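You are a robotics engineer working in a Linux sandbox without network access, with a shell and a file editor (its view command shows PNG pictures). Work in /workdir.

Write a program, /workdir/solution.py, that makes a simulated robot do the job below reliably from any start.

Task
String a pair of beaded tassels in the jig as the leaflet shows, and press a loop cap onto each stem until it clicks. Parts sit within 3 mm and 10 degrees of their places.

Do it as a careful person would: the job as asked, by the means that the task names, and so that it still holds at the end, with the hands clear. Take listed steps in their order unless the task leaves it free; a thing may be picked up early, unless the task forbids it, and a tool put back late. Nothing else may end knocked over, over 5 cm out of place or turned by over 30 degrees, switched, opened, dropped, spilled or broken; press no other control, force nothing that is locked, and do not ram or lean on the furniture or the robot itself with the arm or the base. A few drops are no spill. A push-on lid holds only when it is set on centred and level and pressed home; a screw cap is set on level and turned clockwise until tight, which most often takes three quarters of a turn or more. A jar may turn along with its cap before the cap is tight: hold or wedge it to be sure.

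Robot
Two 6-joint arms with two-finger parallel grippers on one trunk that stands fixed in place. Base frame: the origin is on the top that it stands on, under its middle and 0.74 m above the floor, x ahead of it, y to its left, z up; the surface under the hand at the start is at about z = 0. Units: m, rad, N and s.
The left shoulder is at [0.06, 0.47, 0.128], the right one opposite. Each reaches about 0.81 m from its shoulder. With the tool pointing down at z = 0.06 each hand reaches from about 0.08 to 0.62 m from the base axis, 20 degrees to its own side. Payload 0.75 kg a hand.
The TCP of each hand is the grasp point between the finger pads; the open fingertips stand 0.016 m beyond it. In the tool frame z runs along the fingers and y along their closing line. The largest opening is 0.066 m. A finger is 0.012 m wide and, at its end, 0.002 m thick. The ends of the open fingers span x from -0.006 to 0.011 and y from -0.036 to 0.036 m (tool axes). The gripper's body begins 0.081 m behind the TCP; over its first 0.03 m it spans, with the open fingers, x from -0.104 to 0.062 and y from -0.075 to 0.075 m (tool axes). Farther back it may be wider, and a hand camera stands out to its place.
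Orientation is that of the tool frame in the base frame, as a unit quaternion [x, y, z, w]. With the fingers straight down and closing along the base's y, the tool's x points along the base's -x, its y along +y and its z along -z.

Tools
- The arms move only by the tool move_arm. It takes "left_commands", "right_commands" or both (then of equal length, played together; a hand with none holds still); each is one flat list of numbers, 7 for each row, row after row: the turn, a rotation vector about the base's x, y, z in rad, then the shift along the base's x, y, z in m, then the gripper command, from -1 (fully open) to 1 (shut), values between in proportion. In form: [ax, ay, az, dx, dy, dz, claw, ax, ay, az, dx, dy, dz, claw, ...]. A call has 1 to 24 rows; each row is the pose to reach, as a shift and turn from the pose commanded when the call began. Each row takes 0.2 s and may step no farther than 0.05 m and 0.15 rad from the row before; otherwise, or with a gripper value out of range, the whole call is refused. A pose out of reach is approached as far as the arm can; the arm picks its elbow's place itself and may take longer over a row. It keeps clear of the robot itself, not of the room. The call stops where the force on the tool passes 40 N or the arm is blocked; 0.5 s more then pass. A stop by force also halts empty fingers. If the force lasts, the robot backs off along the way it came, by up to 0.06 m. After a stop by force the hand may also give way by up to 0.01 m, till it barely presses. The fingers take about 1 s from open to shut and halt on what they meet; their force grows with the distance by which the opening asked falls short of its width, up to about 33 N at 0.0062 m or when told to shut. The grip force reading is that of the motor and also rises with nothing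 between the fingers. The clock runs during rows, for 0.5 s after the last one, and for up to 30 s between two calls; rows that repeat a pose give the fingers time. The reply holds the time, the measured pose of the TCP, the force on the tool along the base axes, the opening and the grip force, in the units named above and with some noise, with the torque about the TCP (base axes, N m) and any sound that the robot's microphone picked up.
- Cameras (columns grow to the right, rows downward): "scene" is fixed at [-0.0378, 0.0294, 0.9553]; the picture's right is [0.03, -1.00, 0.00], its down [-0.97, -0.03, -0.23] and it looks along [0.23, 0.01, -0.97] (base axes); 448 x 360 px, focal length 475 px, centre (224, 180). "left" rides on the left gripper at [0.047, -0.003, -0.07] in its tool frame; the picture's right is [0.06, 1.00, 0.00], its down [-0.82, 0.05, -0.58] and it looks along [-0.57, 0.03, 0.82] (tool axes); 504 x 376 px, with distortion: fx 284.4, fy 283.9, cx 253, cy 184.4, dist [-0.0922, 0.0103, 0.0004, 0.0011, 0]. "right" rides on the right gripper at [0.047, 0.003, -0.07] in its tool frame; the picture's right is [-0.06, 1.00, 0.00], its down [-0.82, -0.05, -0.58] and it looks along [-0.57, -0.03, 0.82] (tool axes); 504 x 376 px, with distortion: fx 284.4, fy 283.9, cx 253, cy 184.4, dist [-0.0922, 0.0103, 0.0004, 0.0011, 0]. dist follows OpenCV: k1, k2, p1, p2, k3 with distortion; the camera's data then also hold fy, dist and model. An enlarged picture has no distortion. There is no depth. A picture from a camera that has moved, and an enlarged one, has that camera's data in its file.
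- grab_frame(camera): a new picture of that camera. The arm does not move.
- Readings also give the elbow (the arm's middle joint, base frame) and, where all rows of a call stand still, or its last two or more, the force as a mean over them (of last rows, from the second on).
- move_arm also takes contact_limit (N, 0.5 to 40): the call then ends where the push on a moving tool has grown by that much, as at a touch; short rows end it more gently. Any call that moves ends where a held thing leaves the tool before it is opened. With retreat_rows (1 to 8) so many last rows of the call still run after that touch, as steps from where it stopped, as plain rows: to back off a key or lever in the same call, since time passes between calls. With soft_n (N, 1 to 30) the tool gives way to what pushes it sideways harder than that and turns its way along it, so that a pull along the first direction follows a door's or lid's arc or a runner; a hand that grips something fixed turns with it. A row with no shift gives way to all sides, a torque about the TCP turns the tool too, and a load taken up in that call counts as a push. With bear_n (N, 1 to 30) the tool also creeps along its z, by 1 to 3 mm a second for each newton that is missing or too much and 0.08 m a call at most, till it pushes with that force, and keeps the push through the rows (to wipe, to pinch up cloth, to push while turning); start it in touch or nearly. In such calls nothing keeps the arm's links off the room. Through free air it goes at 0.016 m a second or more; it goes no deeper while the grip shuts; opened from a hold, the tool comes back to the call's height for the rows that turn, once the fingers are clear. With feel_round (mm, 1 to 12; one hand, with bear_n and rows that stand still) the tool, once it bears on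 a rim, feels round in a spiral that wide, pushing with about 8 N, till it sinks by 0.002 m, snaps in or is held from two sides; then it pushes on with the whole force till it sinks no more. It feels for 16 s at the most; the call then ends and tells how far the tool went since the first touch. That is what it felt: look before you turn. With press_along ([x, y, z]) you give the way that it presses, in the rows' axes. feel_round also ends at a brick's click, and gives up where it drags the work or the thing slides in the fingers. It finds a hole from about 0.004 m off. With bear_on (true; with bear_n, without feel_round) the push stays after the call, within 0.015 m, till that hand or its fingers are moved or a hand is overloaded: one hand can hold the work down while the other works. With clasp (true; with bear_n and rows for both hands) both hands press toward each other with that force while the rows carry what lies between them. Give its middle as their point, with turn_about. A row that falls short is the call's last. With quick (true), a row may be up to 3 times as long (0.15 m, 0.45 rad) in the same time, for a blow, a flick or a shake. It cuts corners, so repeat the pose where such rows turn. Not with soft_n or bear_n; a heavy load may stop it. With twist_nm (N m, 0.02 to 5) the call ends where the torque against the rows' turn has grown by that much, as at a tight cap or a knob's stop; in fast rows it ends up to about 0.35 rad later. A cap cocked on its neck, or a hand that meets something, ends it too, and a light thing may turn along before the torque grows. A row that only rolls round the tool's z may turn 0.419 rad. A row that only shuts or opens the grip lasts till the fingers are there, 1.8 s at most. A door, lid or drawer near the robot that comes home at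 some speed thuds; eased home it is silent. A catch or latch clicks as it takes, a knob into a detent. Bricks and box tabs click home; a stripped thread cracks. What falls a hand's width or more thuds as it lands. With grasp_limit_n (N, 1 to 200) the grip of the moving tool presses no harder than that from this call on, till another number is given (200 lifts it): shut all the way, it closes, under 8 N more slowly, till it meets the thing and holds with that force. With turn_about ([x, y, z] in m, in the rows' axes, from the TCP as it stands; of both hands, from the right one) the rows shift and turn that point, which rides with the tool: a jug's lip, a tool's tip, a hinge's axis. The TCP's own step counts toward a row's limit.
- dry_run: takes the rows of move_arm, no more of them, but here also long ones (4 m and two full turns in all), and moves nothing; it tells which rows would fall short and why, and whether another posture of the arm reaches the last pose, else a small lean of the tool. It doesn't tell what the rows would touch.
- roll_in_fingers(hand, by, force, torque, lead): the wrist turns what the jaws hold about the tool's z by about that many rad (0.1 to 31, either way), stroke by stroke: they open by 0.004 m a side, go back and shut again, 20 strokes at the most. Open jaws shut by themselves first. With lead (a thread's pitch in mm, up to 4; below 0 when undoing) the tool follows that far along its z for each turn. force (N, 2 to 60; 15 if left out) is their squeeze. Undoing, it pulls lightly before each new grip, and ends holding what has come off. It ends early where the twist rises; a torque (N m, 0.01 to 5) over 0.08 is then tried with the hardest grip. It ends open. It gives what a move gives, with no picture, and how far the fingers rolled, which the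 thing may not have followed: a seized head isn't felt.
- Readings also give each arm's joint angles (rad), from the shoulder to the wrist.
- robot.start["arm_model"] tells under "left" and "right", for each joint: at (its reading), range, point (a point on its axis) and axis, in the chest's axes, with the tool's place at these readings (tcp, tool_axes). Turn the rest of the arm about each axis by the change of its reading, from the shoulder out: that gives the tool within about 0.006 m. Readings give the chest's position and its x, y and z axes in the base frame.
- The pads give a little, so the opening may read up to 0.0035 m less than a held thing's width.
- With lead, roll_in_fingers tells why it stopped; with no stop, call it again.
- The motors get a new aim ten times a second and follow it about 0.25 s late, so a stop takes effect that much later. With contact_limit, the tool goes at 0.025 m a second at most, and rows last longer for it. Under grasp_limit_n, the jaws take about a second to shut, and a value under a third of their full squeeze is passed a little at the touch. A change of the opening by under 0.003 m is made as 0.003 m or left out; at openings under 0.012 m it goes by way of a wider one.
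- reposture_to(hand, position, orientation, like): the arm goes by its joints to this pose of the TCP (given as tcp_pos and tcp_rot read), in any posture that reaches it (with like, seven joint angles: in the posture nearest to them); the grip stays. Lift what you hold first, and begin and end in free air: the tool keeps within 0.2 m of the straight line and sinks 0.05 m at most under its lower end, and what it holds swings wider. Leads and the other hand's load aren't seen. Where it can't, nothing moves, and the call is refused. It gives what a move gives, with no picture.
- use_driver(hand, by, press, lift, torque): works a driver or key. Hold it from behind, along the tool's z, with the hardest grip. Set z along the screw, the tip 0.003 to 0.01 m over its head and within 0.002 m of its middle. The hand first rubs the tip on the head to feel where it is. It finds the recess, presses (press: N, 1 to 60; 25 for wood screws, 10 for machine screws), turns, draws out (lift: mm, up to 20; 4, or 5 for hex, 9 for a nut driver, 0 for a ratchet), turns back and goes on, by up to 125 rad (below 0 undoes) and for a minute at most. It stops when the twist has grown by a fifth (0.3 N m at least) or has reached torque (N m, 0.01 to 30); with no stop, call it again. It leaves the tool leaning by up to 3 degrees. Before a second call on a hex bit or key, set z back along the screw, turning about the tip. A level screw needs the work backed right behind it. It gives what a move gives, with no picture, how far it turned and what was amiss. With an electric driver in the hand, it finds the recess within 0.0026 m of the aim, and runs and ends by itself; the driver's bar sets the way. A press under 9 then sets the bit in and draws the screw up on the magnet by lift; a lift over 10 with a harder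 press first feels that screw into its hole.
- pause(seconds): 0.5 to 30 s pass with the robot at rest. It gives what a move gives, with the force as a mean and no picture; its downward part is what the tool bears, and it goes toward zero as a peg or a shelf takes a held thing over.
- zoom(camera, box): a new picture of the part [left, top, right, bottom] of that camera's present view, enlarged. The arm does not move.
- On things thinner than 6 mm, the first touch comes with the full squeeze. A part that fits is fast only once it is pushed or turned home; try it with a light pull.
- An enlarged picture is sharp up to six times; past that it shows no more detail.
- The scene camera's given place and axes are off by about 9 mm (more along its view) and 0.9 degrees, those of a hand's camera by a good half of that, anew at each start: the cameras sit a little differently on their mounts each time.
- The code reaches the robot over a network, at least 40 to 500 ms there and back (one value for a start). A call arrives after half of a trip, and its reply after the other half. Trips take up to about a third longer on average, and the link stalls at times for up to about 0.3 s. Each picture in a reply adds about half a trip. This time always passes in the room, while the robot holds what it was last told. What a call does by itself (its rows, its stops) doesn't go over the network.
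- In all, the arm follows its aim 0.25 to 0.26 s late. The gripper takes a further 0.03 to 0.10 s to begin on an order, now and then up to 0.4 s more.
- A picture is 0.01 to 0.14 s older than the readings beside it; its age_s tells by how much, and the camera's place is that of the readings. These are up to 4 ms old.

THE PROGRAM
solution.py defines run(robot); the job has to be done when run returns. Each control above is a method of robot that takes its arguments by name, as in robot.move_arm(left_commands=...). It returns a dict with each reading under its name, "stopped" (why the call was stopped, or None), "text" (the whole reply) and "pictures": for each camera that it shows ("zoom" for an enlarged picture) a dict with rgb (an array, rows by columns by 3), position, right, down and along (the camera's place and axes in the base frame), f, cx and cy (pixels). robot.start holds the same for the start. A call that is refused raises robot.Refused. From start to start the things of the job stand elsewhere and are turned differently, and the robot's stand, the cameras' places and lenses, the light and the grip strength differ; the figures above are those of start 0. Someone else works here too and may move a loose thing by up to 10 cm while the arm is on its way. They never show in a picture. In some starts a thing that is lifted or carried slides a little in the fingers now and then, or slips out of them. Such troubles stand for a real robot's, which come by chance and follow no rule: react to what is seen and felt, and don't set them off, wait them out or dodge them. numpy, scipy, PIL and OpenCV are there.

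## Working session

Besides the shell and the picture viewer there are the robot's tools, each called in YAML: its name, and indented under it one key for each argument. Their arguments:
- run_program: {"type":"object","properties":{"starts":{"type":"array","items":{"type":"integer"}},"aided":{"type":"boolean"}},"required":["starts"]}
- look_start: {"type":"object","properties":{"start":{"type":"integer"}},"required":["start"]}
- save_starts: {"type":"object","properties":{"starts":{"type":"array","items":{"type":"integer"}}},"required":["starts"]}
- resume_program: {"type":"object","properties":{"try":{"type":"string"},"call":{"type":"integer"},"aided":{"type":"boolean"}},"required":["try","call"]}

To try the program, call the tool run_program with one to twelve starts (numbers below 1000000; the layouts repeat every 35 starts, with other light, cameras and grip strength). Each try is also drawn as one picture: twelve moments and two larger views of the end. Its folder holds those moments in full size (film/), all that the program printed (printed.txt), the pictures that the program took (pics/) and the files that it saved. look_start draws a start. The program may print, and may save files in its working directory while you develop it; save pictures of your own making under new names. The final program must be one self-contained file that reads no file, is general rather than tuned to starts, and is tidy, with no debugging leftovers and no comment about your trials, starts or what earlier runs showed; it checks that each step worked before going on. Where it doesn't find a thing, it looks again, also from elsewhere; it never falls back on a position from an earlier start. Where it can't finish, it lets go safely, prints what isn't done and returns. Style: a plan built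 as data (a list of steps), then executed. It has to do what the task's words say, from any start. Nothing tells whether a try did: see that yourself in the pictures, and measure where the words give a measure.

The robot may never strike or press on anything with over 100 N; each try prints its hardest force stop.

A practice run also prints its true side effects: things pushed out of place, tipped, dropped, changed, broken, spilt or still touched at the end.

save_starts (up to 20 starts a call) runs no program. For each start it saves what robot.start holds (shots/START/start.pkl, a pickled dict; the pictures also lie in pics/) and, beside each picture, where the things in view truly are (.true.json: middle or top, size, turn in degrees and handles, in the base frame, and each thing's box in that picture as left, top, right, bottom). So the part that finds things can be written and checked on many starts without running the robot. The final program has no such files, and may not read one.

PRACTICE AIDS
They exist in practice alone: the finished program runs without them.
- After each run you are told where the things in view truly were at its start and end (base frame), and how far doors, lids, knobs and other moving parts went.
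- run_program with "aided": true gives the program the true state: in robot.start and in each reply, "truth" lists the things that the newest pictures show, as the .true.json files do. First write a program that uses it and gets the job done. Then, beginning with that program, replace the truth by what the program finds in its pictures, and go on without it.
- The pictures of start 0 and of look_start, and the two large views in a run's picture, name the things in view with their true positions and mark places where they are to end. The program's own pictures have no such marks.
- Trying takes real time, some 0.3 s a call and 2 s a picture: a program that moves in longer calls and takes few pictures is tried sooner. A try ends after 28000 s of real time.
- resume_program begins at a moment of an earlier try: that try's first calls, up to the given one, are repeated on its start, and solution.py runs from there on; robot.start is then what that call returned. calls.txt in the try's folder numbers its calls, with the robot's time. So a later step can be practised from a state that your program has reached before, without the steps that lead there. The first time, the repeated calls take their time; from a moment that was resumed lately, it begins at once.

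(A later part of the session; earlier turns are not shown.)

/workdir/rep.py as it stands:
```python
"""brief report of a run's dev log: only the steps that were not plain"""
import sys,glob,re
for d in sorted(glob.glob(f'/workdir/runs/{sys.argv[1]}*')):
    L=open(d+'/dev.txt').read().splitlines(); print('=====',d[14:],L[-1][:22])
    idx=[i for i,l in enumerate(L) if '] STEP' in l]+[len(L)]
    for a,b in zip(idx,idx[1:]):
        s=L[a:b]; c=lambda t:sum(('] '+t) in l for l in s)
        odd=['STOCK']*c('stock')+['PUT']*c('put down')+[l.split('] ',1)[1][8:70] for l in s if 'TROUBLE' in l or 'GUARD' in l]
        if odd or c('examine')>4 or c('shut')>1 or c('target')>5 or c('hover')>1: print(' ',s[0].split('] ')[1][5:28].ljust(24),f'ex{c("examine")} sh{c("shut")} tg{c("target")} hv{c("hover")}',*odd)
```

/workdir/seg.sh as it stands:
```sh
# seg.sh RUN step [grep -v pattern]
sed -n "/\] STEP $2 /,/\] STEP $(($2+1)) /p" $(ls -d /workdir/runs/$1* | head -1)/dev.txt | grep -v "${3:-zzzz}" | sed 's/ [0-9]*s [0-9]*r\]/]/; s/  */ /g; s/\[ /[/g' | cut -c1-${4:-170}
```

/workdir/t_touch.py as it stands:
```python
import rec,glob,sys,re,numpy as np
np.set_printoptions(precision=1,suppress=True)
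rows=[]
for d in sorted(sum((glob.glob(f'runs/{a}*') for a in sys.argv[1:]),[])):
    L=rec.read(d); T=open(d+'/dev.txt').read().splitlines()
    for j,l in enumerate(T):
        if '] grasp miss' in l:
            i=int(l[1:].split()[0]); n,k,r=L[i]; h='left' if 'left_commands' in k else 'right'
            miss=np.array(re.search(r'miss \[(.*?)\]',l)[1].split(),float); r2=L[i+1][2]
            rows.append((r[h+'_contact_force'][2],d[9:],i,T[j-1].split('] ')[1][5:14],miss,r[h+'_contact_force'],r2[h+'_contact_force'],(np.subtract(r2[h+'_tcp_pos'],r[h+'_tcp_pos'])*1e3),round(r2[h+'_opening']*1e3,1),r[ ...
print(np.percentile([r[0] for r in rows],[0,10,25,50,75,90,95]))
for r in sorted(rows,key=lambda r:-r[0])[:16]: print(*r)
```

```bash
cd /workdir && cat src/c_cal.py src/c_fit.py
```

```text
# ---------------------------------------------------------------- calibration

def picture_features(view):
    grey = cv2.cvtColor(view.rgb, cv2.COLOR_RGB2GRAY)
    sift = cv2.SIFT_create(700, contrastThreshold=0.015, enable_precise_upscale=True)
    keys, codes = sift.detectAndCompute(grey, view.free(5 * MM))
    if len(keys) < 2:
        return np.zeros((0, 2)), np.zeros((0, 128), np.float32)
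    return np.array([key.pt for key in keys]), np.sqrt(codes / codes.sum(1, keepdims=True))


def matched_features(views):
    """Rows of: first view, its feature, second view, its feature. Also each view's features."""
    features = [picture_features(view) for view in views]
    matches = []
    for i, j in itertools.combinations(range(len(views)), 2):
        likeness = features[i][1] @ features[j][1].T
        if min(likeness.shape) < 2:
            continue
        best, top = likeness.argmax(1), np.partition(likeness, -2, axis=1)
        mutual = likeness.argmax(0)[best] == np.arange(len(best))
        matches += [(i, k, j, best[k])
                    for k in np.flatnonzero(mutual & (1 - top[:, -1] < 0.6 * (1 - top[:, -2])))]
    return np.array(matches), [spots for spots, _ in features]


def feature_tracks(matches, spots):
    """Joins matches into tracks; gives the track, the view and the pixel of each sighting."""
    group = {}
    for i, a, j, b in matches:
        joined = group.get((i, a), {(i, a)}) | group.get((j, b), {(j, b)})
        if len({view for view, _ in joined}) == len(joined):
            group.update(dict.fromkeys(joined, joined))
    tracks = {id(members): members for members in group.values()}.values()
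    rows = np.array([(n, i, *spots[i][k]) for n, track in enumerate(tracks) for i, k in track])
    return rows[:, 0].astype(int), rows[:, 1].astype(int), rows[:, 2:]


def sum_by(index, values, count):
    total = np.zeros((count,) + values.shape[1:])
    np.add.at(total, index, values)
    return total


def find_fingertips(views):
    """Rows of a view, a fingertip in the tool's axes and its pixel, from views of one camera."""
    grey = np.percentile([view.rgb.mean(2) for view in views], 85, axis=0).astype(np.float32)
    view, found = views[0], []
    for side in (-1, 1):
        tip = finger_points(FINGER[0], side, view.opening)
        left, top = np.round(view.pixels(view.tcp + view.tool @ tip)).astype(int) - 45
        around = grey[top:top + 90, left:left + 90]
        rows, columns = np.nonzero(around < np.percentile(around, [2, 90]).mean())
        corner = np.argmin(rows + 0.6 * side * columns)
        guess = np.float32([[[left + columns[corner], top + rows[corner]]]])
        found.append((view, tip, cv2.cornerSubPix(grey, guess, (7, 7), (-1, -1), (3, 30, 0.01))[0, 0]))
    return found


def adjust(arms, views, track, seen_in, pixel, tolerance, fingertips):
    """One step of bundle adjustment over the errors of both arms.

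    Returns the points and the misfit of each sighting in pixels, both before the step."""
    count, size = track.max() + 1, len(ERROR_SPREAD)
    members = [np.flatnonzero(seen_in == i) for i in range(len(views))]
    rays, origins = np.zeros((len(track), 3)), np.zeros((len(track), 3))
    for view, rows in zip(views, members):
        rays[rows], origins[rows] = view.rays(pixel[rows]), view.position
    off = np.eye(3) - rays[:, :, None] * rays[:, None, :]
    points = np.linalg.solve(sum_by(track, off, count) + 1e-9 * np.eye(3),
                             sum_by(track, off @ origins[..., None], count))[..., 0]
    misfit, by_point = np.zeros((len(track), 2)), np.zeros((len(track), 2, 3))
    by_error = np.zeros((len(track), 2, 2 * size))
    for view, rows in zip(views, members):
        seen = points[track[rows]]
        ahead = (view.depth(seen) > 0.1) & (view.depth(seen) < 1.0)
        misfit[rows] = np.where(ahead[:, None], view.pixels(seen) - pixel[rows], 1e3)
        by_point[rows] = view.shift_rates(seen) * ahead[:, None, None]
        twists = view.kinematics.camera_twists(view.q)
        motion = np.cross(twists[:, :3], (seen - view.position)[:, None]) + twists[:, 3:]
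        first = arms.index(view.kinematics) * size
        by_error[rows, :, first:first + size] = -by_point[rows] @ motion.transpose(0, 2, 1)
    worst = np.zeros(count)
    np.maximum.at(worst, track, norm(misfit))
    weight = (1 / (1 + (worst[track] / tolerance) ** 2) / max(0.5, tolerance / 2))[:, None, None]
    by_point, by_error = by_point * weight, by_error * weight
    weighted, transposed = misfit[..., None] * weight, by_point.transpose(0, 2, 1)
    loose = np.linalg.inv(sum_by(track, transposed @ by_point, count) + np.eye(3))
    by_error -= by_point @ (loose @ sum_by(track, transposed @ by_error, count))[track]
    rows, values = [by_error.reshape(-1, 2 * size)], [weighted.ravel()]
    for n, arm in enumerate(arms):
        block = np.eye(2 * size)[n * size:(n + 1) * size]
        rows.append(block / ERROR_SPREAD[:, None])
        values.append(arm.errors / ERROR_SPREAD)
    for view, in_tool, found in fingertips:
        tip = (view.tcp + view.tool @ in_tool)[None]
        twists = view.kinematics.camera_twists(view.q)[12:18]
        motion = np.cross(twists[:, :3], tip - view.position) + twists[:, 3:]
        first = arms.index(view.kinematics) * size + 12
        rows.append(np.zeros((2, 2 * size)))
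        rows[-1][:, first:first + 6] = -3 * view.shift_rates(tip)[0] @ motion.T
        values.append(3 * (view.pixels(tip)[0] - found))
    rows, values = np.vstack(rows), np.concatenate(values)
    step = np.linalg.solve(rows.T @ rows, -rows.T @ values)
    for n, arm in enumerate(arms):
        arm.errors += step[n * size:(n + 1) * size]
    for view in views:
        view.place()
    return points, norm(misfit)


def calibrate(arms, views):
    """Finds the errors of the arms' readings from features that several views share.

    Returns the features' places and how many sightings of each arm agree with the result."""
    fingertips = [tip for arm in arms for tip in find_fingertips([v for v in views if v.kinematics is arm])]
    matches, spots = matched_features(views)
    track, seen_in = np.repeat(np.arange(len(matches)), 2), matches[:, [0, 2]].ravel()
    pixel = np.array([spots[i][k] for i, k in matches.reshape(-1, 2)])
    for tolerance in (20, 12, 8, 5, 3, 2, 1.5, 1):
        _, misfit = adjust(arms, views, track, seen_in, pixel, tolerance, fingertips)
    track, seen_in, pixel = feature_tracks(matches[misfit.reshape(-1, 2).max(1) < 1.5], spots)
    for tolerance in (2, 1, 0.8, 0.8, 0.8):
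        points, misfit = adjust(arms, views, track, seen_in, pixel, tolerance, fingertips)
    good = misfit < 1
    agreeing = [sum(good[seen_in == i].sum() for i, view in enumerate(views) if view.kinematics is arm)
                for arm in arms]
    return points[np.bincount(track, good) >= 3], agreeing


# ---------------------------------------------------------------- fitting shapes to pictures

Pose = namedtuple("Pose", "position axes")
# score: the share of a shape's edges that were found; evidence: how many more than chance would give.
Fit = namedtuple("Fit", "position axes score evidence doubt")
CHANCE = 0.25


def circle(radius, z=0.0, lean=0.0, least=-2.0, count=16, x=0.0):
    """A rim, in mm, that shows where the camera's direction meets its leaning normal by least."""
    out = heading(np.arange(count) * 2 * np.pi / count)
    return np.c_[(out * radius + [x, 0, z]) * MM, np.cross(UP, out),
                 UP * np.cos(lean * DEG) + out * np.sin(lean * DEG), np.full(count, least), np.zeros(count)]


def upturned(edges):
    return edges * ([1, -1, -1] * 3 + [1, 1])


def revolved(profile):
    """Points of a convex body turned from a profile of radii and heights in mm."""
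    return np.vstack([circle(radius, z, count=36)[:, :3] for radius, z in profile])


def arc(radius, height, first, last, middle=0.0):
    angles = np.linspace(first, last, 2 + int((last - first) / 11)) * DEG
    return list(zip(radius * np.cos(angles), middle + height * np.sin(angles)))


class Shape:
    """Convex bodies, which show by their outlines, and edges.

    An edge's row holds a point, the tangent, a normal, how much that must face the camera,
    and the radius of the wire whose side it is."""

    def __init__(self, bodies, edges=(), spacing=1.2 * MM):
        self.bodies, self.edges, self.spacing = bodies, np.vstack([np.zeros((0, 11)), *edges]), spacing
        self.points = np.vstack([*bodies, self.edges[:, :3]])
        self.extent, self.radius = norm(self.points).max(), norm(self.points[:, :2]).max()

    def outline(self, pose, view):
        """Points on the edges that a view shows, and their normals in its picture."""
        edges = self.edges
        points = pose.position + edges[:, :3] @ pose.axes.T
        rays, tangents = unit(view.position - points), edges[:, 3:6] @ pose.axes.T
        points = points + unit(np.cross(tangents, rays)) * edges[:, 10:]
        shown = np.sum(rays * (edges[:, 6:9] @ pose.axes.T), 1) > edges[:, 9]
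        points, tangents = [points[shown]], [tangents[shown]]
        for body in self.bodies:
            body = pose.position + body @ pose.axes.T
            hull = cv2.convexHull(view.pixels(body).astype(np.float32), returnPoints=False)[:, 0]
            loop = body[np.r_[hull, hull[0]]]
            steps = np.diff(loop, axis=0)
            way = np.r_[0, np.cumsum(norm(np.cross(steps, unit(loop[1:] - view.position))))]
            marks = np.arange(self.spacing / 2, way[-1], self.spacing)
            points.append(np.stack([np.interp(marks, way, column) for column in loop.T], 1))
            tangents.append(steps[np.searchsorted(way, marks) - 1])
        points, tangents = np.vstack(points), np.vstack(tangents)
        flat = np.einsum("nij,nj->ni", view.shift_rates(points), tangents)
        return points, unit(flat[:, ::-1] * [1, -1])


def patch(view, point, radius, held=False):
    """The surroundings of a point as a view of their own, with a field of their edges.

    The field holds the cosine and sine of twice each edge's direction, times its strength."""
    own, along = copy.copy(view), unit(point - view.position)
    distance, right = norm(point - view.position), unit(np.cross(view.axes[:, 1], along))
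    sharpness = view.f / view.depth(point)
    own.scale = min(1.6 * sharpness, 6 / MM, 200 / radius)
    size = 2 * int(radius * own.scale) + 1
    own.axes, own.f = np.c_[right, np.cross(along, right), along], own.scale * distance
    own.centre, own.point, own.held = np.full(2, size // 2, float), point, held
    warp = view.lens() @ view.axes.T @ own.axes @ np.linalg.inv(own.lens())
    flags = cv2.INTER_CUBIC | cv2.WARP_INVERSE_MAP
    smooth = cv2.GaussianBlur(view.rgb, (0, 0), max(0.3, 0.4 * sharpness / own.scale))
    own.rgb = cv2.warpPerspective(smooth, warp, (size, size), flags=flags, borderMode=cv2.BORDER_REPLICATE)
    free = np.ones(view.rgb.shape[:2], np.uint8) if held else view.free(0.7 * MM)
    own.open = cv2.warpPerspective(free, warp, (size, size), flags=cv2.WARP_INVERSE_MAP)
    channels = np.float32([[0.33, 0.34, 0.33], [1, -1, 0], [0.5, 0.5, -1]])
    tones = cv2.GaussianBlur(cv2.transform(np.log(own.rgb + np.float32(25)), channels), (0, 0), 1.0)
    dx, dy = (cv2.Sobel(tones, cv2.CV_32F, *order, scale=1 / 8) for order in ((1, 0), (0, 1)))
    twice = np.dstack([(dx * dx - dy * dy).sum(2), 2 * (dx * dy).sum(2)])
    strength, angle = np.sqrt(norm(twice)), np.arctan2(twice[..., 1], twice[..., 0]) / 2
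    here = np.indices((size, size))[::-1].transpose(1, 2, 0)
    step = np.dstack([np.cos(angle), np.sin(angle)])
    crest = (strength >= sample(strength, here + step)) & (strength >= sample(strength, here - step))
    weight = crest * own.open * strength ** 2 / (strength ** 2 + 0.014 ** 2) * np.abs(step).max(2)
    own.field = (unit(twice) * weight[..., None]).astype(np.float32)
    return own


def nearest_edges(view, pixels, normals, width):
    """For each pixel: how far along its normal a like edge lies, and how surely there is one."""
    offsets = np.linspace(-2.5, 2.5, 2 * int(2.5 * width + 2) + 1) * width
    found = sample(view.field, pixels[:, None] + offsets[:, None] * normals[:, None])
    twice = np.c_[normals[:, 0] ** 2 - normals[:, 1] ** 2, 2 * normals[:, 0] * normals[:, 1]]
    likeness = np.maximum(np.einsum("nki,ni->nk", found, twice), 0) ** 3 / (np.sum(found ** 2, -1) + 1e-6)
    likeness *= np.exp(-0.5 * (offsets / width) ** 2) * (offsets[1] - offsets[0])
    total = likeness.sum(1)
    return likeness @ offsets / (total + 1e-6), np.minimum(total, 1)


def fit(shape, guess, patches, widths=(1.2, 0.8, 0.6, 0.4, 0.3, 0.25, 0.25), leeway=(4 * MM, 20 * DEG), pivot=0.0):
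    """Draws a shape onto the edges in the patches, looking for them within each width (mm) in turn.

    leeway tells how far the guess may be off, in shift at the height of the pivot and in turn."""
    position, axes = guess[:2]
    spread = np.r_[np.broadcast_to(leeway[0], 3), np.broadcast_to(leeway[1], 3), [0.3 * MM] * 2 * len(patches)]
    slips = np.zeros((len(patches), 2))
    for width in widths:
        strayed = np.r_[position - guess.position, turn_of(axes @ guess.axes.T), slips.ravel()]
        strayed[:3] += (axes[:, 2] - guess.axes[:, 2]) * pivot
        prior = np.eye(len(spread))
        prior[:3, 3:6] = np.cross(np.eye(3), axes[:, 2] * pivot).T
        rows, values, found, sought = [prior / spread[:, None]], [-strayed / spread], 0, 1e-6
        for n, view in enumerate(patches):
            points, normals = shape.outline(Pose(position, axes), view)
            pixels = view.pixels(points) + slips[n] * view.scale
            reach = max(width * MM * view.scale, 1.0)
            offsets, surety = nearest_edges(view, pixels, normals, reach)
            rates = np.einsum("ni,nij->nj", normals, view.shift_rates(points))
            row = np.zeros((len(points), len(spread)))
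            row[:, :6] = np.c_[rates, np.cross(points - position, rates)]
            row[:, 6 + 2 * n:8 + 2 * n] = normals * view.scale
            weight = np.sqrt(surety) / reach
            rows.append(row * weight[:, None])
            values.append(1.2 * offsets * weight)
            found += surety.sum()
            sought += np.maximum(sample(view.open, pixels[None]), 0.3).sum()
        rows = np.vstack(rows)
        doubt = np.linalg.inv(rows.T @ rows)
        step = doubt @ (rows.T @ np.concatenate(values))
        position, axes, slips = position + step[:3], turn(step[3:6]) @ axes, slips + step[6:].reshape(-1, 2)
    return Fit(position, axes, found / sought, found - CHANCE * sought, np.sqrt(np.diag(doubt)[:6]))


def search(shape, patches, orientations, leeway, keep=5, offsets=0.0):
    """The likeliest poses near the point that the patches surround, each orientation with its offset from it."""
    centres = patches[0].point + np.broadcast_to(offsets, (len(orientations), 3))
    shifts = grid(*[np.linspace(-reach, reach, 1 + 2 * min(10, int(reach / (0.6 * MM)))) for reach in leeway])
    scores = np.zeros((len(orientations), len(shifts)))
    for view in patches:
        shrink = min(1.0, 2.5 / MM / view.scale, 50 / (shape.extent * view.scale))
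        field = cv2.resize(cv2.GaussianBlur(view.field, (0, 0), 1.2 / shrink), None, fx=shrink, fy=shrink)
        half = int(1.3 * shape.extent * view.scale * shrink) + 2
        field = cv2.copyMakeBorder(field, half, half, half, half, cv2.BORDER_CONSTANT)
        for row, centre, axes in zip(scores, centres, orientations):
            points, normals = shape.outline(Pose(centre, axes), view)
            spots = np.clip(np.round((view.pixels(points) - view.pixels(centre)) * shrink), -half, half)
            template = np.zeros((2 * half + 1, 2 * half + 1, 2), np.float32)
            np.add.at(template, tuple((half + spots.astype(int)).T[::-1]),
                      np.c_[normals[:, 0] ** 2 - normals[:, 1] ** 2, 2 * normals[:, 0] * normals[:, 1]])
            places = ((view.pixels(centre + shifts) + 0.5) * shrink - 0.5)[None]
            matches = sample(cv2.matchTemplate(field, template, cv2.TM_CCORR), places)[0]
            row += matches / shrink / np.sqrt(len(points))
    poses = []
    for i in np.argsort(-scores.max(1)):
        if len(poses) < keep and all(orientations[i][:, 2] @ pose.axes[:, 2] < 0.95 for pose in poses):
            poses.append(Pose(centres[i] + shifts[scores[i].argmax()], orientations[i]))
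    return poses


def best_fit(shape, guesses, patches, **options):
    return max((fit(shape, guess, patches, **options) for guess in guesses), key=lambda found: found.evidence)


def directions(count, lowest=-1.0):
    """Orientations whose z axes spread evenly from straight up down to a height of lowest."""
    z = np.linspace(1, lowest, count)
    return swing(UP, heading(np.arange(count) * 2.39996) * np.sqrt(1 - z ** 2)[:, None] + UP * z[:, None])
```

```bash
cd /workdir && cat src/c_u_scene.py; ls runs | tail -12; python3 rep.py 021_start51 | cut -c1-220 | tail -40
```

```text
# ---------------------------------------------------------------- the table from above

class Overview:
    """What several views agree on at one height, as a picture from above with the table made grey."""

    def __init__(self, views, z, pitch):
        self.z, self.pitch, self.corner = z, pitch, np.array([-0.08, -0.56])
        self.size = int(0.66 / pitch), int(1.12 / pitch)
        self.ground = self.points(np.indices(self.size).transpose(1, 2, 0))
        self.layers = np.full((len(views), *self.size, 3), 255, np.uint8)
        for layer, view in zip(self.layers, views):
            pixels = view.pixels(self.ground)
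            shown = (sample(view.free(3 * MM), pixels) > 0) & (norm(self.ground - view.position) < 0.48)
            colours = sample(view.rgb, pixels)[shown].astype(np.float32)
            if len(colours) > 100:
                layer[shown] = np.minimum(colours * 120 / table_colour(colours[::7]), 254)
        self.tint = tints(median_shown(self.layers, 120))

    def points(self, cells):
        flat = self.corner + np.asarray(cells) * self.pitch
        return np.concatenate([flat, np.full_like(flat[..., :1], self.z)], -1)

    def at(self, image, points):
        cells = np.round((points[..., :2] - self.corner) / self.pitch).astype(int)
        return image[tuple(np.moveaxis(np.clip(cells, 0, np.subtract(self.size, 1)), -1, 0))]

    def disc(self, radius):
        return cv2.getStructuringElement(cv2.MORPH_ELLIPSE, (2 * round(radius / self.pitch) + 1,) * 2)

    def peaks(self, image, least, apart):
        """Cells of the highest points, best first."""
        top, cells = (image >= cv2.dilate(image, self.disc(apart))) & (image > least), []
        for cell in np.argwhere(top)[np.argsort(-image[top])]:
            if all(norm(cell - other) * self.pitch > apart for other in cells):
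                cells.append(cell)
        return cells

    def wooden_blocks(self, size, dark):
        """Rough poses of light or dark wooden rectangles, best first."""
        red, yellow = self.tint[..., 1], self.tint[..., 2]
        wood = ((red > 0.1) & (red < 0.5) & (yellow > 0.05) & (yellow < 0.5)).astype(np.float32)
        wood *= np.where((red > yellow) == dark, 1, 0.4).astype(np.float32)
        half = int(0.75 * size[0] / self.pitch)
        around = np.pad(np.indices((2 * half + 1,) * 2).transpose(1, 2, 0) - half, [(0, 0), (0, 0), (0, 1)])
        angles, scores = np.arange(0, 180, 4) * DEG, []
        for angle in angles:
            beyond = (np.abs(around @ about(2, angle) * self.pitch) - size / 2)[..., :2].max(2)
            inside, border = beyond < 0, (beyond >= 0) & (beyond < 12 * MM)
            scores.append(cv2.filter2D(wood, -1, np.float32(inside / inside.sum() - 0.7 * border / border.sum())))
        best = np.argmax(scores, 0)
        return [Pose(self.points(cell) * [1, 1, 0] + UP * size[2], about(2, angles[best[tuple(cell)]]))
                for cell in self.peaks(np.max(scores, 0), 0.2, 0.05)]

    def glints(self):
        """How much, in most views, the grey round a cell changes in every direction, as on a small plain thing."""
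        layers = []
        for rgb in self.layers:
            tint = cv2.GaussianBlur(tints(rgb), (0, 0), 0.8 * MM / self.pitch)
            shown = cv2.erode(np.float32(rgb[..., 0] < 255), self.disc(4 * MM))
            grey = cv2.erode(np.float32(norm(tint[..., 1:]) < 0.2), self.disc(1.5 * MM)) * shown
            dx, dy = (np.tanh(8 * slope * MM / self.pitch) * grey for slope in np.gradient(tint[..., 0]))
            xx, yy, xy = (cv2.GaussianBlur(a * b, (0, 0), 5 * MM / self.pitch) for a, b in ((dx, dx), (dy, dy), (dx, dy)))
            least = np.sqrt(np.maximum((xx + yy) / 2 - np.hypot((xx - yy) / 2, xy), 0))
            layers.append(np.where(cv2.erode(shown, self.disc(4 * MM)) > 0, np.minimum(least * 500, 254), 255))
        return cv2.GaussianBlur(median_shown(np.uint8(layers)[..., None], 0)[..., 0] / np.float32(100), (0, 0), 1)


def median_shown(layers, otherwise):
    """The median of some pictures, in which 255 stands for not shown."""
    count = (layers[..., :1] < 255).sum(0)
    middle = np.take_along_axis(np.sort(layers, axis=0), count[None] // 2 % len(layers), 0)[0]
    return np.where(count > 0, middle, otherwise).astype(np.uint8)


def best_views(views, points, count):
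    """The views that show the most of some points, the nearest first."""
    shares = [view.shows(points).mean() for view in views]
    ranked = sorted(zip(shares, views), key=lambda pair: norm(points.mean(0) - pair[1].position) - pair[0])
    return [view for share, view in ranked[:count] if share > 0.4]


def fit_block(shape, rough, views):
    near = best_views(views, rough.position + shape.edges[::5, :3] @ rough.axes.T, 6)
    if not near:
        return Fit(*rough, 0, 0, np.ones(6))
    patches = [patch(view, rough.position, 1.3 * shape.extent) for view in near]
    guesses = search(shape, patches, about(2, np.arange(-6, 7, 2) * DEG) @ rough.axes, [0.014, 0.014, 0.012], 2)
    return best_fit(shape, guesses, patches, widths=(3, 2, 2, 1.5, 1, 1, 0.7, 0.5), leeway=(5 * MM, 3 * DEG))


def find_jig(views):
    fits = [fit_block(JIG, rough, views) for rough in Overview(views, JIG_SIZE[2], 3 * MM).wooden_blocks(JIG_SIZE, True)[:4]]
    fits = [found for found in fits if found.score > 0.3]
    if not fits:
        raise Trouble("the jig is not to be seen")
    return max(fits, key=lambda found: found.score)


def level(arms, views):
    """Turns and shifts each arm's frame till the table is at z = 0 and both agree on the jig."""
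    boards = Overview(views, BOARD_SIZE[2], 3 * MM).wooden_blocks(BOARD_SIZE, False)[:2]
    jig, motions = find_jig(views), []
    for arm in arms:
        own = [view for view in views if view.kinematics is arm]
        board = min(boards, key=lambda pose: norm(pose.position - arm.shoulder), default=None)
        rows, values = [np.diag(np.repeat([1 / 0.02, 1 / 0.01], 3))], [np.zeros(6)]
        for shape, rough, top, weights in ((BOARD, board, BOARD_SIZE[2], UP), (JIG, jig, JIG_SIZE[2], np.ones(3))):
            found = rough and fit_block(shape, Pose(*rough[:2]), own)
            for corner in shape.bodies[0][:4] if found and found.score > 0.3 else ():
                seen, wanted = found.position + found.axes @ corner, rough.position + rough.axes @ corner
                rows.append(np.c_[np.cross(np.eye(3), seen).T, np.eye(3)] * weights[:, None] / MM)
                values.append((np.r_[wanted[:2], top] - seen) * weights / MM)
        motion = np.linalg.lstsq(np.vstack(rows), np.concatenate(values), rcond=None)[0]
        arm.carry(turn(motion[:3]), motion[3:])
        motions.append(motion)
    for view in views:
        view.place()
    return np.mean(motions, 0)


Box = namedtuple("Box", "position axes half")


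def box_distance(box, points):
    beyond = np.abs((points - box.position) @ box.axes) - box.half
    return norm(np.maximum(beyond, 0)) + np.minimum(beyond.max(-1), 0)


def solid(pose, size):
    return Box(pose.position - UP * size[2], pose.axes, size * [0.5, 0.5, 1])


def find_leaflet(features, overview):
    """The space of the leaflet and its stand: its plane from its features, its ends from its white foot."""
    points = features[features[:, 2] > 0.035]
    if len(points) < 12:
        raise Trouble("the leaflet is not to be seen")
    trios = points[np.random.default_rng(0).integers(len(points), size=(3000, 3))]
    normals = unit(np.cross(trios[:, 1] - trios[:, 0], trios[:, 2] - trios[:, 0]))
    on = np.abs(np.einsum("nki,ni->nk", points - trios[:, :1], normals)) < 4 * MM
    points = points[on[np.argmax(on.sum(1) * (np.abs(np.abs(normals[:, 2]) - 0.5) < 0.2))]]
    normal = np.linalg.svd(points - points.mean(0))[2][2]
    normal *= np.sign(normal[2])
    along = unit(np.cross(UP, normal))
    axes = np.c_[normal, along, np.cross(normal, along)]
    foot = points.mean(0) - axes[:, 2] * points[:, 2].mean() / axes[2, 2]
    foot = foot + np.arange(-0.5, 0.5, 2 * MM)[:, None] * along
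    light = overview.at(overview.tint[..., 0], foot[:, None] + np.arange(-16, 22, 2)[:, None] * MM * normal)
    white = np.clip(light[:, :10].max(1) - np.median(light[:, 12:], 1), 0, 0.3)
    middle = foot[ndimage.uniform_filter1d(white, round(LEAFLET_SIZE[1] / (2 * MM))).argmax()]
    return Box(middle + axes @ (LEAFLET_SIZE * [-0.5, 0, 0.5]), axes, LEAFLET_SIZE / 2 + [10 * MM, 8 * MM, 0])


def find_clutter(overview, blocks):
    """Distance from each cell to large things that are neither table nor one of the blocks."""
    odd = (norm(overview.tint[..., 1:]) > 0.3) | (overview.tint[..., 0] < -0.6)
    for box in blocks:
        odd &= box_distance(box, overview.ground * [1, 1, 0]) > 12 * MM
    odd = cv2.morphologyEx(odd.astype(np.uint8), cv2.MORPH_CLOSE, overview.disc(3 * MM))
    odd = cv2.morphologyEx(odd, cv2.MORPH_OPEN, overview.disc(19 * MM))
    return cv2.distanceTransform(1 - odd, cv2.DIST_L2, 5) * overview.pitch
019_start17
019_start21
019_start6
020_start6
021_start50
021_start51
021_start58
021_start6
021_start60
021_start61
021_start62
021_start66
===== 021_start51 [508 892s 1402r] GUARD
  0 set the tassel in pla  ex2 sh2 tg3 hv1 PUT there is no way to string the tassel as it is held
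  7 set the stone spacer   ex1 sh1 tg6 hv2
  8 set the drum bead in   ex4 sh2 tg3 hv1 a move was halted (left hand out of reach, approached as far a
  9 set the drum bead in   ex14 sh0 tg0 hv0 STOCK STOCK STOCK PUT a move was halted (left hand out of reach, approached as far a a move was halted (left hand out of reach, approached as far a a move was halted (left hand
```

```bash
cd /workdir && sh seg.sh 021_start51 8 xxx 200 | head -50; PYTHONPATH=.:$PYTHONPATH python3 t_touch.py 021 019 2>&1 | tail -17
```

```text
[284] STEP 8 set the drum bead in place 0
[284] pick drum bead [271.7 279.4 16.2] known False left direct True cost 2.0
[286] examine drum bead #73 0.83 at [270. 279. 17.8] moved [-1.7 -0.4 1.6] tilt 0 [('drum', -2, -2, 1, 0)] {'drum ': 80} 1 green
[286] pick drum bead [270. 279. 17.8] known True left direct True cost 1.6
[288] examine drum bead #74 0.81 at [270. 278.9 18. ] moved [-0. -0.1 0.2] tilt 0 [('drum', -2, -2, 1, 0)] {'drum ': 79} 2 green
[288] pick drum bead [270. 278.9 18. ] known True left direct True cost 1.3
[292] grasp miss [-0.3 1.3 0.4] cost 1.3 jaws 32 tilt 15 pitch 15 spot [4. 0. 10.5]
[293] shut opening 18.9 force 25.2 
[295] held drum bead #75 0.75 at [5.7 0.1 10.9] moved [0.5 0.3 -0.1] turned 0 pitch 15 roll 0 
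[296] TROUBLE a move was halted (left hand out of reach, approached as far as the arm can: row 10 (row 10: the arm is stretched; short by 0.011 m and 0.035 rad))
[302] pick drum bead [380.1 -189.6 14.1] known False right direct True cost 5.7
[305] examine drum bead #76 0.73 at [378.7 -190.8 17.2] moved [-1.4 -1.2 3.1] tilt 1 [('drum', 1, 2, 2, 0)] {'drum ': 75} 1 green
[305] pick drum bead [378.7 -190.8 17.2] known True right direct True cost 1.0
[307] examine drum bead #77 0.74 at [378.8 -190.8 17.5] moved [0.1 0.1 0.3] tilt 0 [('drum', 0, 2, 2, 0)] {'drum ': 72} 2 green
[307] pick drum bead [378.8 -190.8 17.5] known True right direct True cost 0.9
[310] grasp miss [0.7 0.3 0.4] cost 0.9 jaws 32 tilt 0 pitch 0 spot [4. 0. 10.5]
[311] shut opening 18.6 force 24.8 
[313] held drum bead #78 0.60 at [3.8 -0.7 11.6] moved [0. 1.1 -0.2] turned 1 pitch 0 roll 2 
[315] target rod #79 0.59 at [275.3 -59.1 178.2] moved [1. -2.2 -0. ] tilt 0 brass
[317] target rod #80 0.71 at [275.6 -59.7 178.2] moved [1.3 -2.8 0. ] tilt 0 brass
[317] crossing [275.5 -59.6 177.7] [0.4]
[319] held drum bead #81 0.65 at [3.6 -0.3 11.7] moved [-0.1 0.4 0.1] turned 1 pitch 1 roll 0 
[322] hover miss [0.4 -0.4 -0.9] F [1.1, 3.9, 3.6] op 18.2 
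[323] down miss [-1.6 0.5 -0.4] F [7.4, 12.6, 2.2] op 18.2 
[324] held drum bead #82 0.64 at [3.8 -0.1 11.6] moved [0.2 0.1 -0.1] turned 1 pitch 0 roll -0 
[325] down miss [-1.2 0.9 1.2] F [6.6, 12.6, 3.8] op 18.2 
[326] down miss [-1. 0. 0.4] F [-0.3, 1.0, 4.0] op 18.2 
[327] held drum bead #83 0.63 at [3.9 -0.1 11.5] moved [0.1 0. -0.1] turned 0 pitch 0 roll -0 
[330] target drum bead #84 0.71 at [275.8 -60.5 134. ] moved [0.2 -0.9 -0.3] tilt 0 green
[330] done [('silk', 0, -1, 104, 180), ('stone', 0, -2, 120, 0), ('drum', 0, -2, 135, 0)]
[330] STEP 9 set the drum bead in place 1
[-7.1 -4.  -0.3  3.2  4.5  5.2  5.7]
16.5 start66 103 bell cap  [-0.3  0.2  1.2] [-7.4, -9.4, 16.5] [-2.8, -3.0, 2.5] [-0.2  1.2 -2.6] 0.0 0.024
7.5 start61 523 loop cap  [ 1.1 -0.6  1. ] [2.1, -4.3, 7.5] [1.4, -3.6, 4.7] [0.7 0.6 0. ] 12.3 0.0198
6.8 start60 384 stone spa [-0.2 -1.2  0.6] [-1.0, -6.0, 6.8] [-0.6, -2.7, 5.1] [ 0.1  1.1 -1.1] 17.5 0.0208
6.0 start6 366 pearl [24 [-0.5 -0.3 -0. ] [1.0, -1.0, 6.0] [2.3, -1.9, 6.6] [ 0.5 -0.4 -0.3] 15.4 0.0281
6.0 start62 248 stone spa [-0.3  0.2 -0.2] [0.9, -1.2, 6.0] [0.7, 0.3, 4.3] [-0.8 -0.1 -0.3] 16.8 0.0169
5.9 start58 436 pearl [17 [-0.5  0.2 -0.8] [0.4, -2.1, 5.9] [-1.6, 0.8, 3.9] [-0.2  0.3 -0.5] 15.5 0.0287
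5.9 start66 367 stone spa [-0.4  0.6 -0.6] [3.7, 5.6, 5.9] [0.8, 2.5, 4.2] [-1.3  0.6 -0.4] 16.9 0.0158
5.8 start58 408 stone spa [-0.6  1.1 -0.2] [0.3, -0.5, 5.8] [-0.8, -0.5, 4.4] [ 0.   0.2 -0.1] 16.9 0.0185
5.8 start61 45 tassel [3 [ 1.   0.7 -0.1] [0.4, -1.8, 5.8] [-0.8, 0.7, 4.2] [-0.1 -0.2 -1.3] 1.3 0.1352
5.7 start60 266 drum bead [-0.1  0.4  0.3] [1.1, -2.2, 5.7] [2.0, -3.5, 7.1] [-0.2  0.3 -1. ] 18.7 0.0294
5.6 start50 102 bell cap  [-0.7 -0.8  0.3] [1.4, 0.6, 5.6] [3.6, 1.5, 8.3] [ 0.  -0.4 -0.6] 23.5 0.028
5.5 start66 182 bell cap  [ 0.1  0.1 -0.5] [1.2, -0.5, 5.5] [0.2, -1.0, 6.6] [-0.2  0.1 -0.3] 23.4 0.0252
5.4 start17 112 bell cap  [ 0.3 -0.1 -0.3] [1.6, 1.4, 5.4] [1.4, 0.4, 4.6] [-0.2 -0.3 -1.1] 23.4 0.0249
5.4 start58 178 silk ball [ 0.  -0.2  0.4] [1.1, -0.9, 5.4] [0.7, -0.4, 4.7] [-0.1  0.1 -0.9] 24.6 0.0325
5.4 start66 413 pearl [25 [-0.1  0.7 -0.1] [1.1, -1.8, 5.4] [1.1, -1.6, 8.3] [ 0.3 -0.4 -0.4] 15.6 0.0257
5.4 start66 517 loop cap  [-0.6  0.4 -0.2] [0.8, -2.5, 5.4] [0.5, 2.2, 4.0] [-0.1  0.5 -1. ] 12.0 0.0256
```

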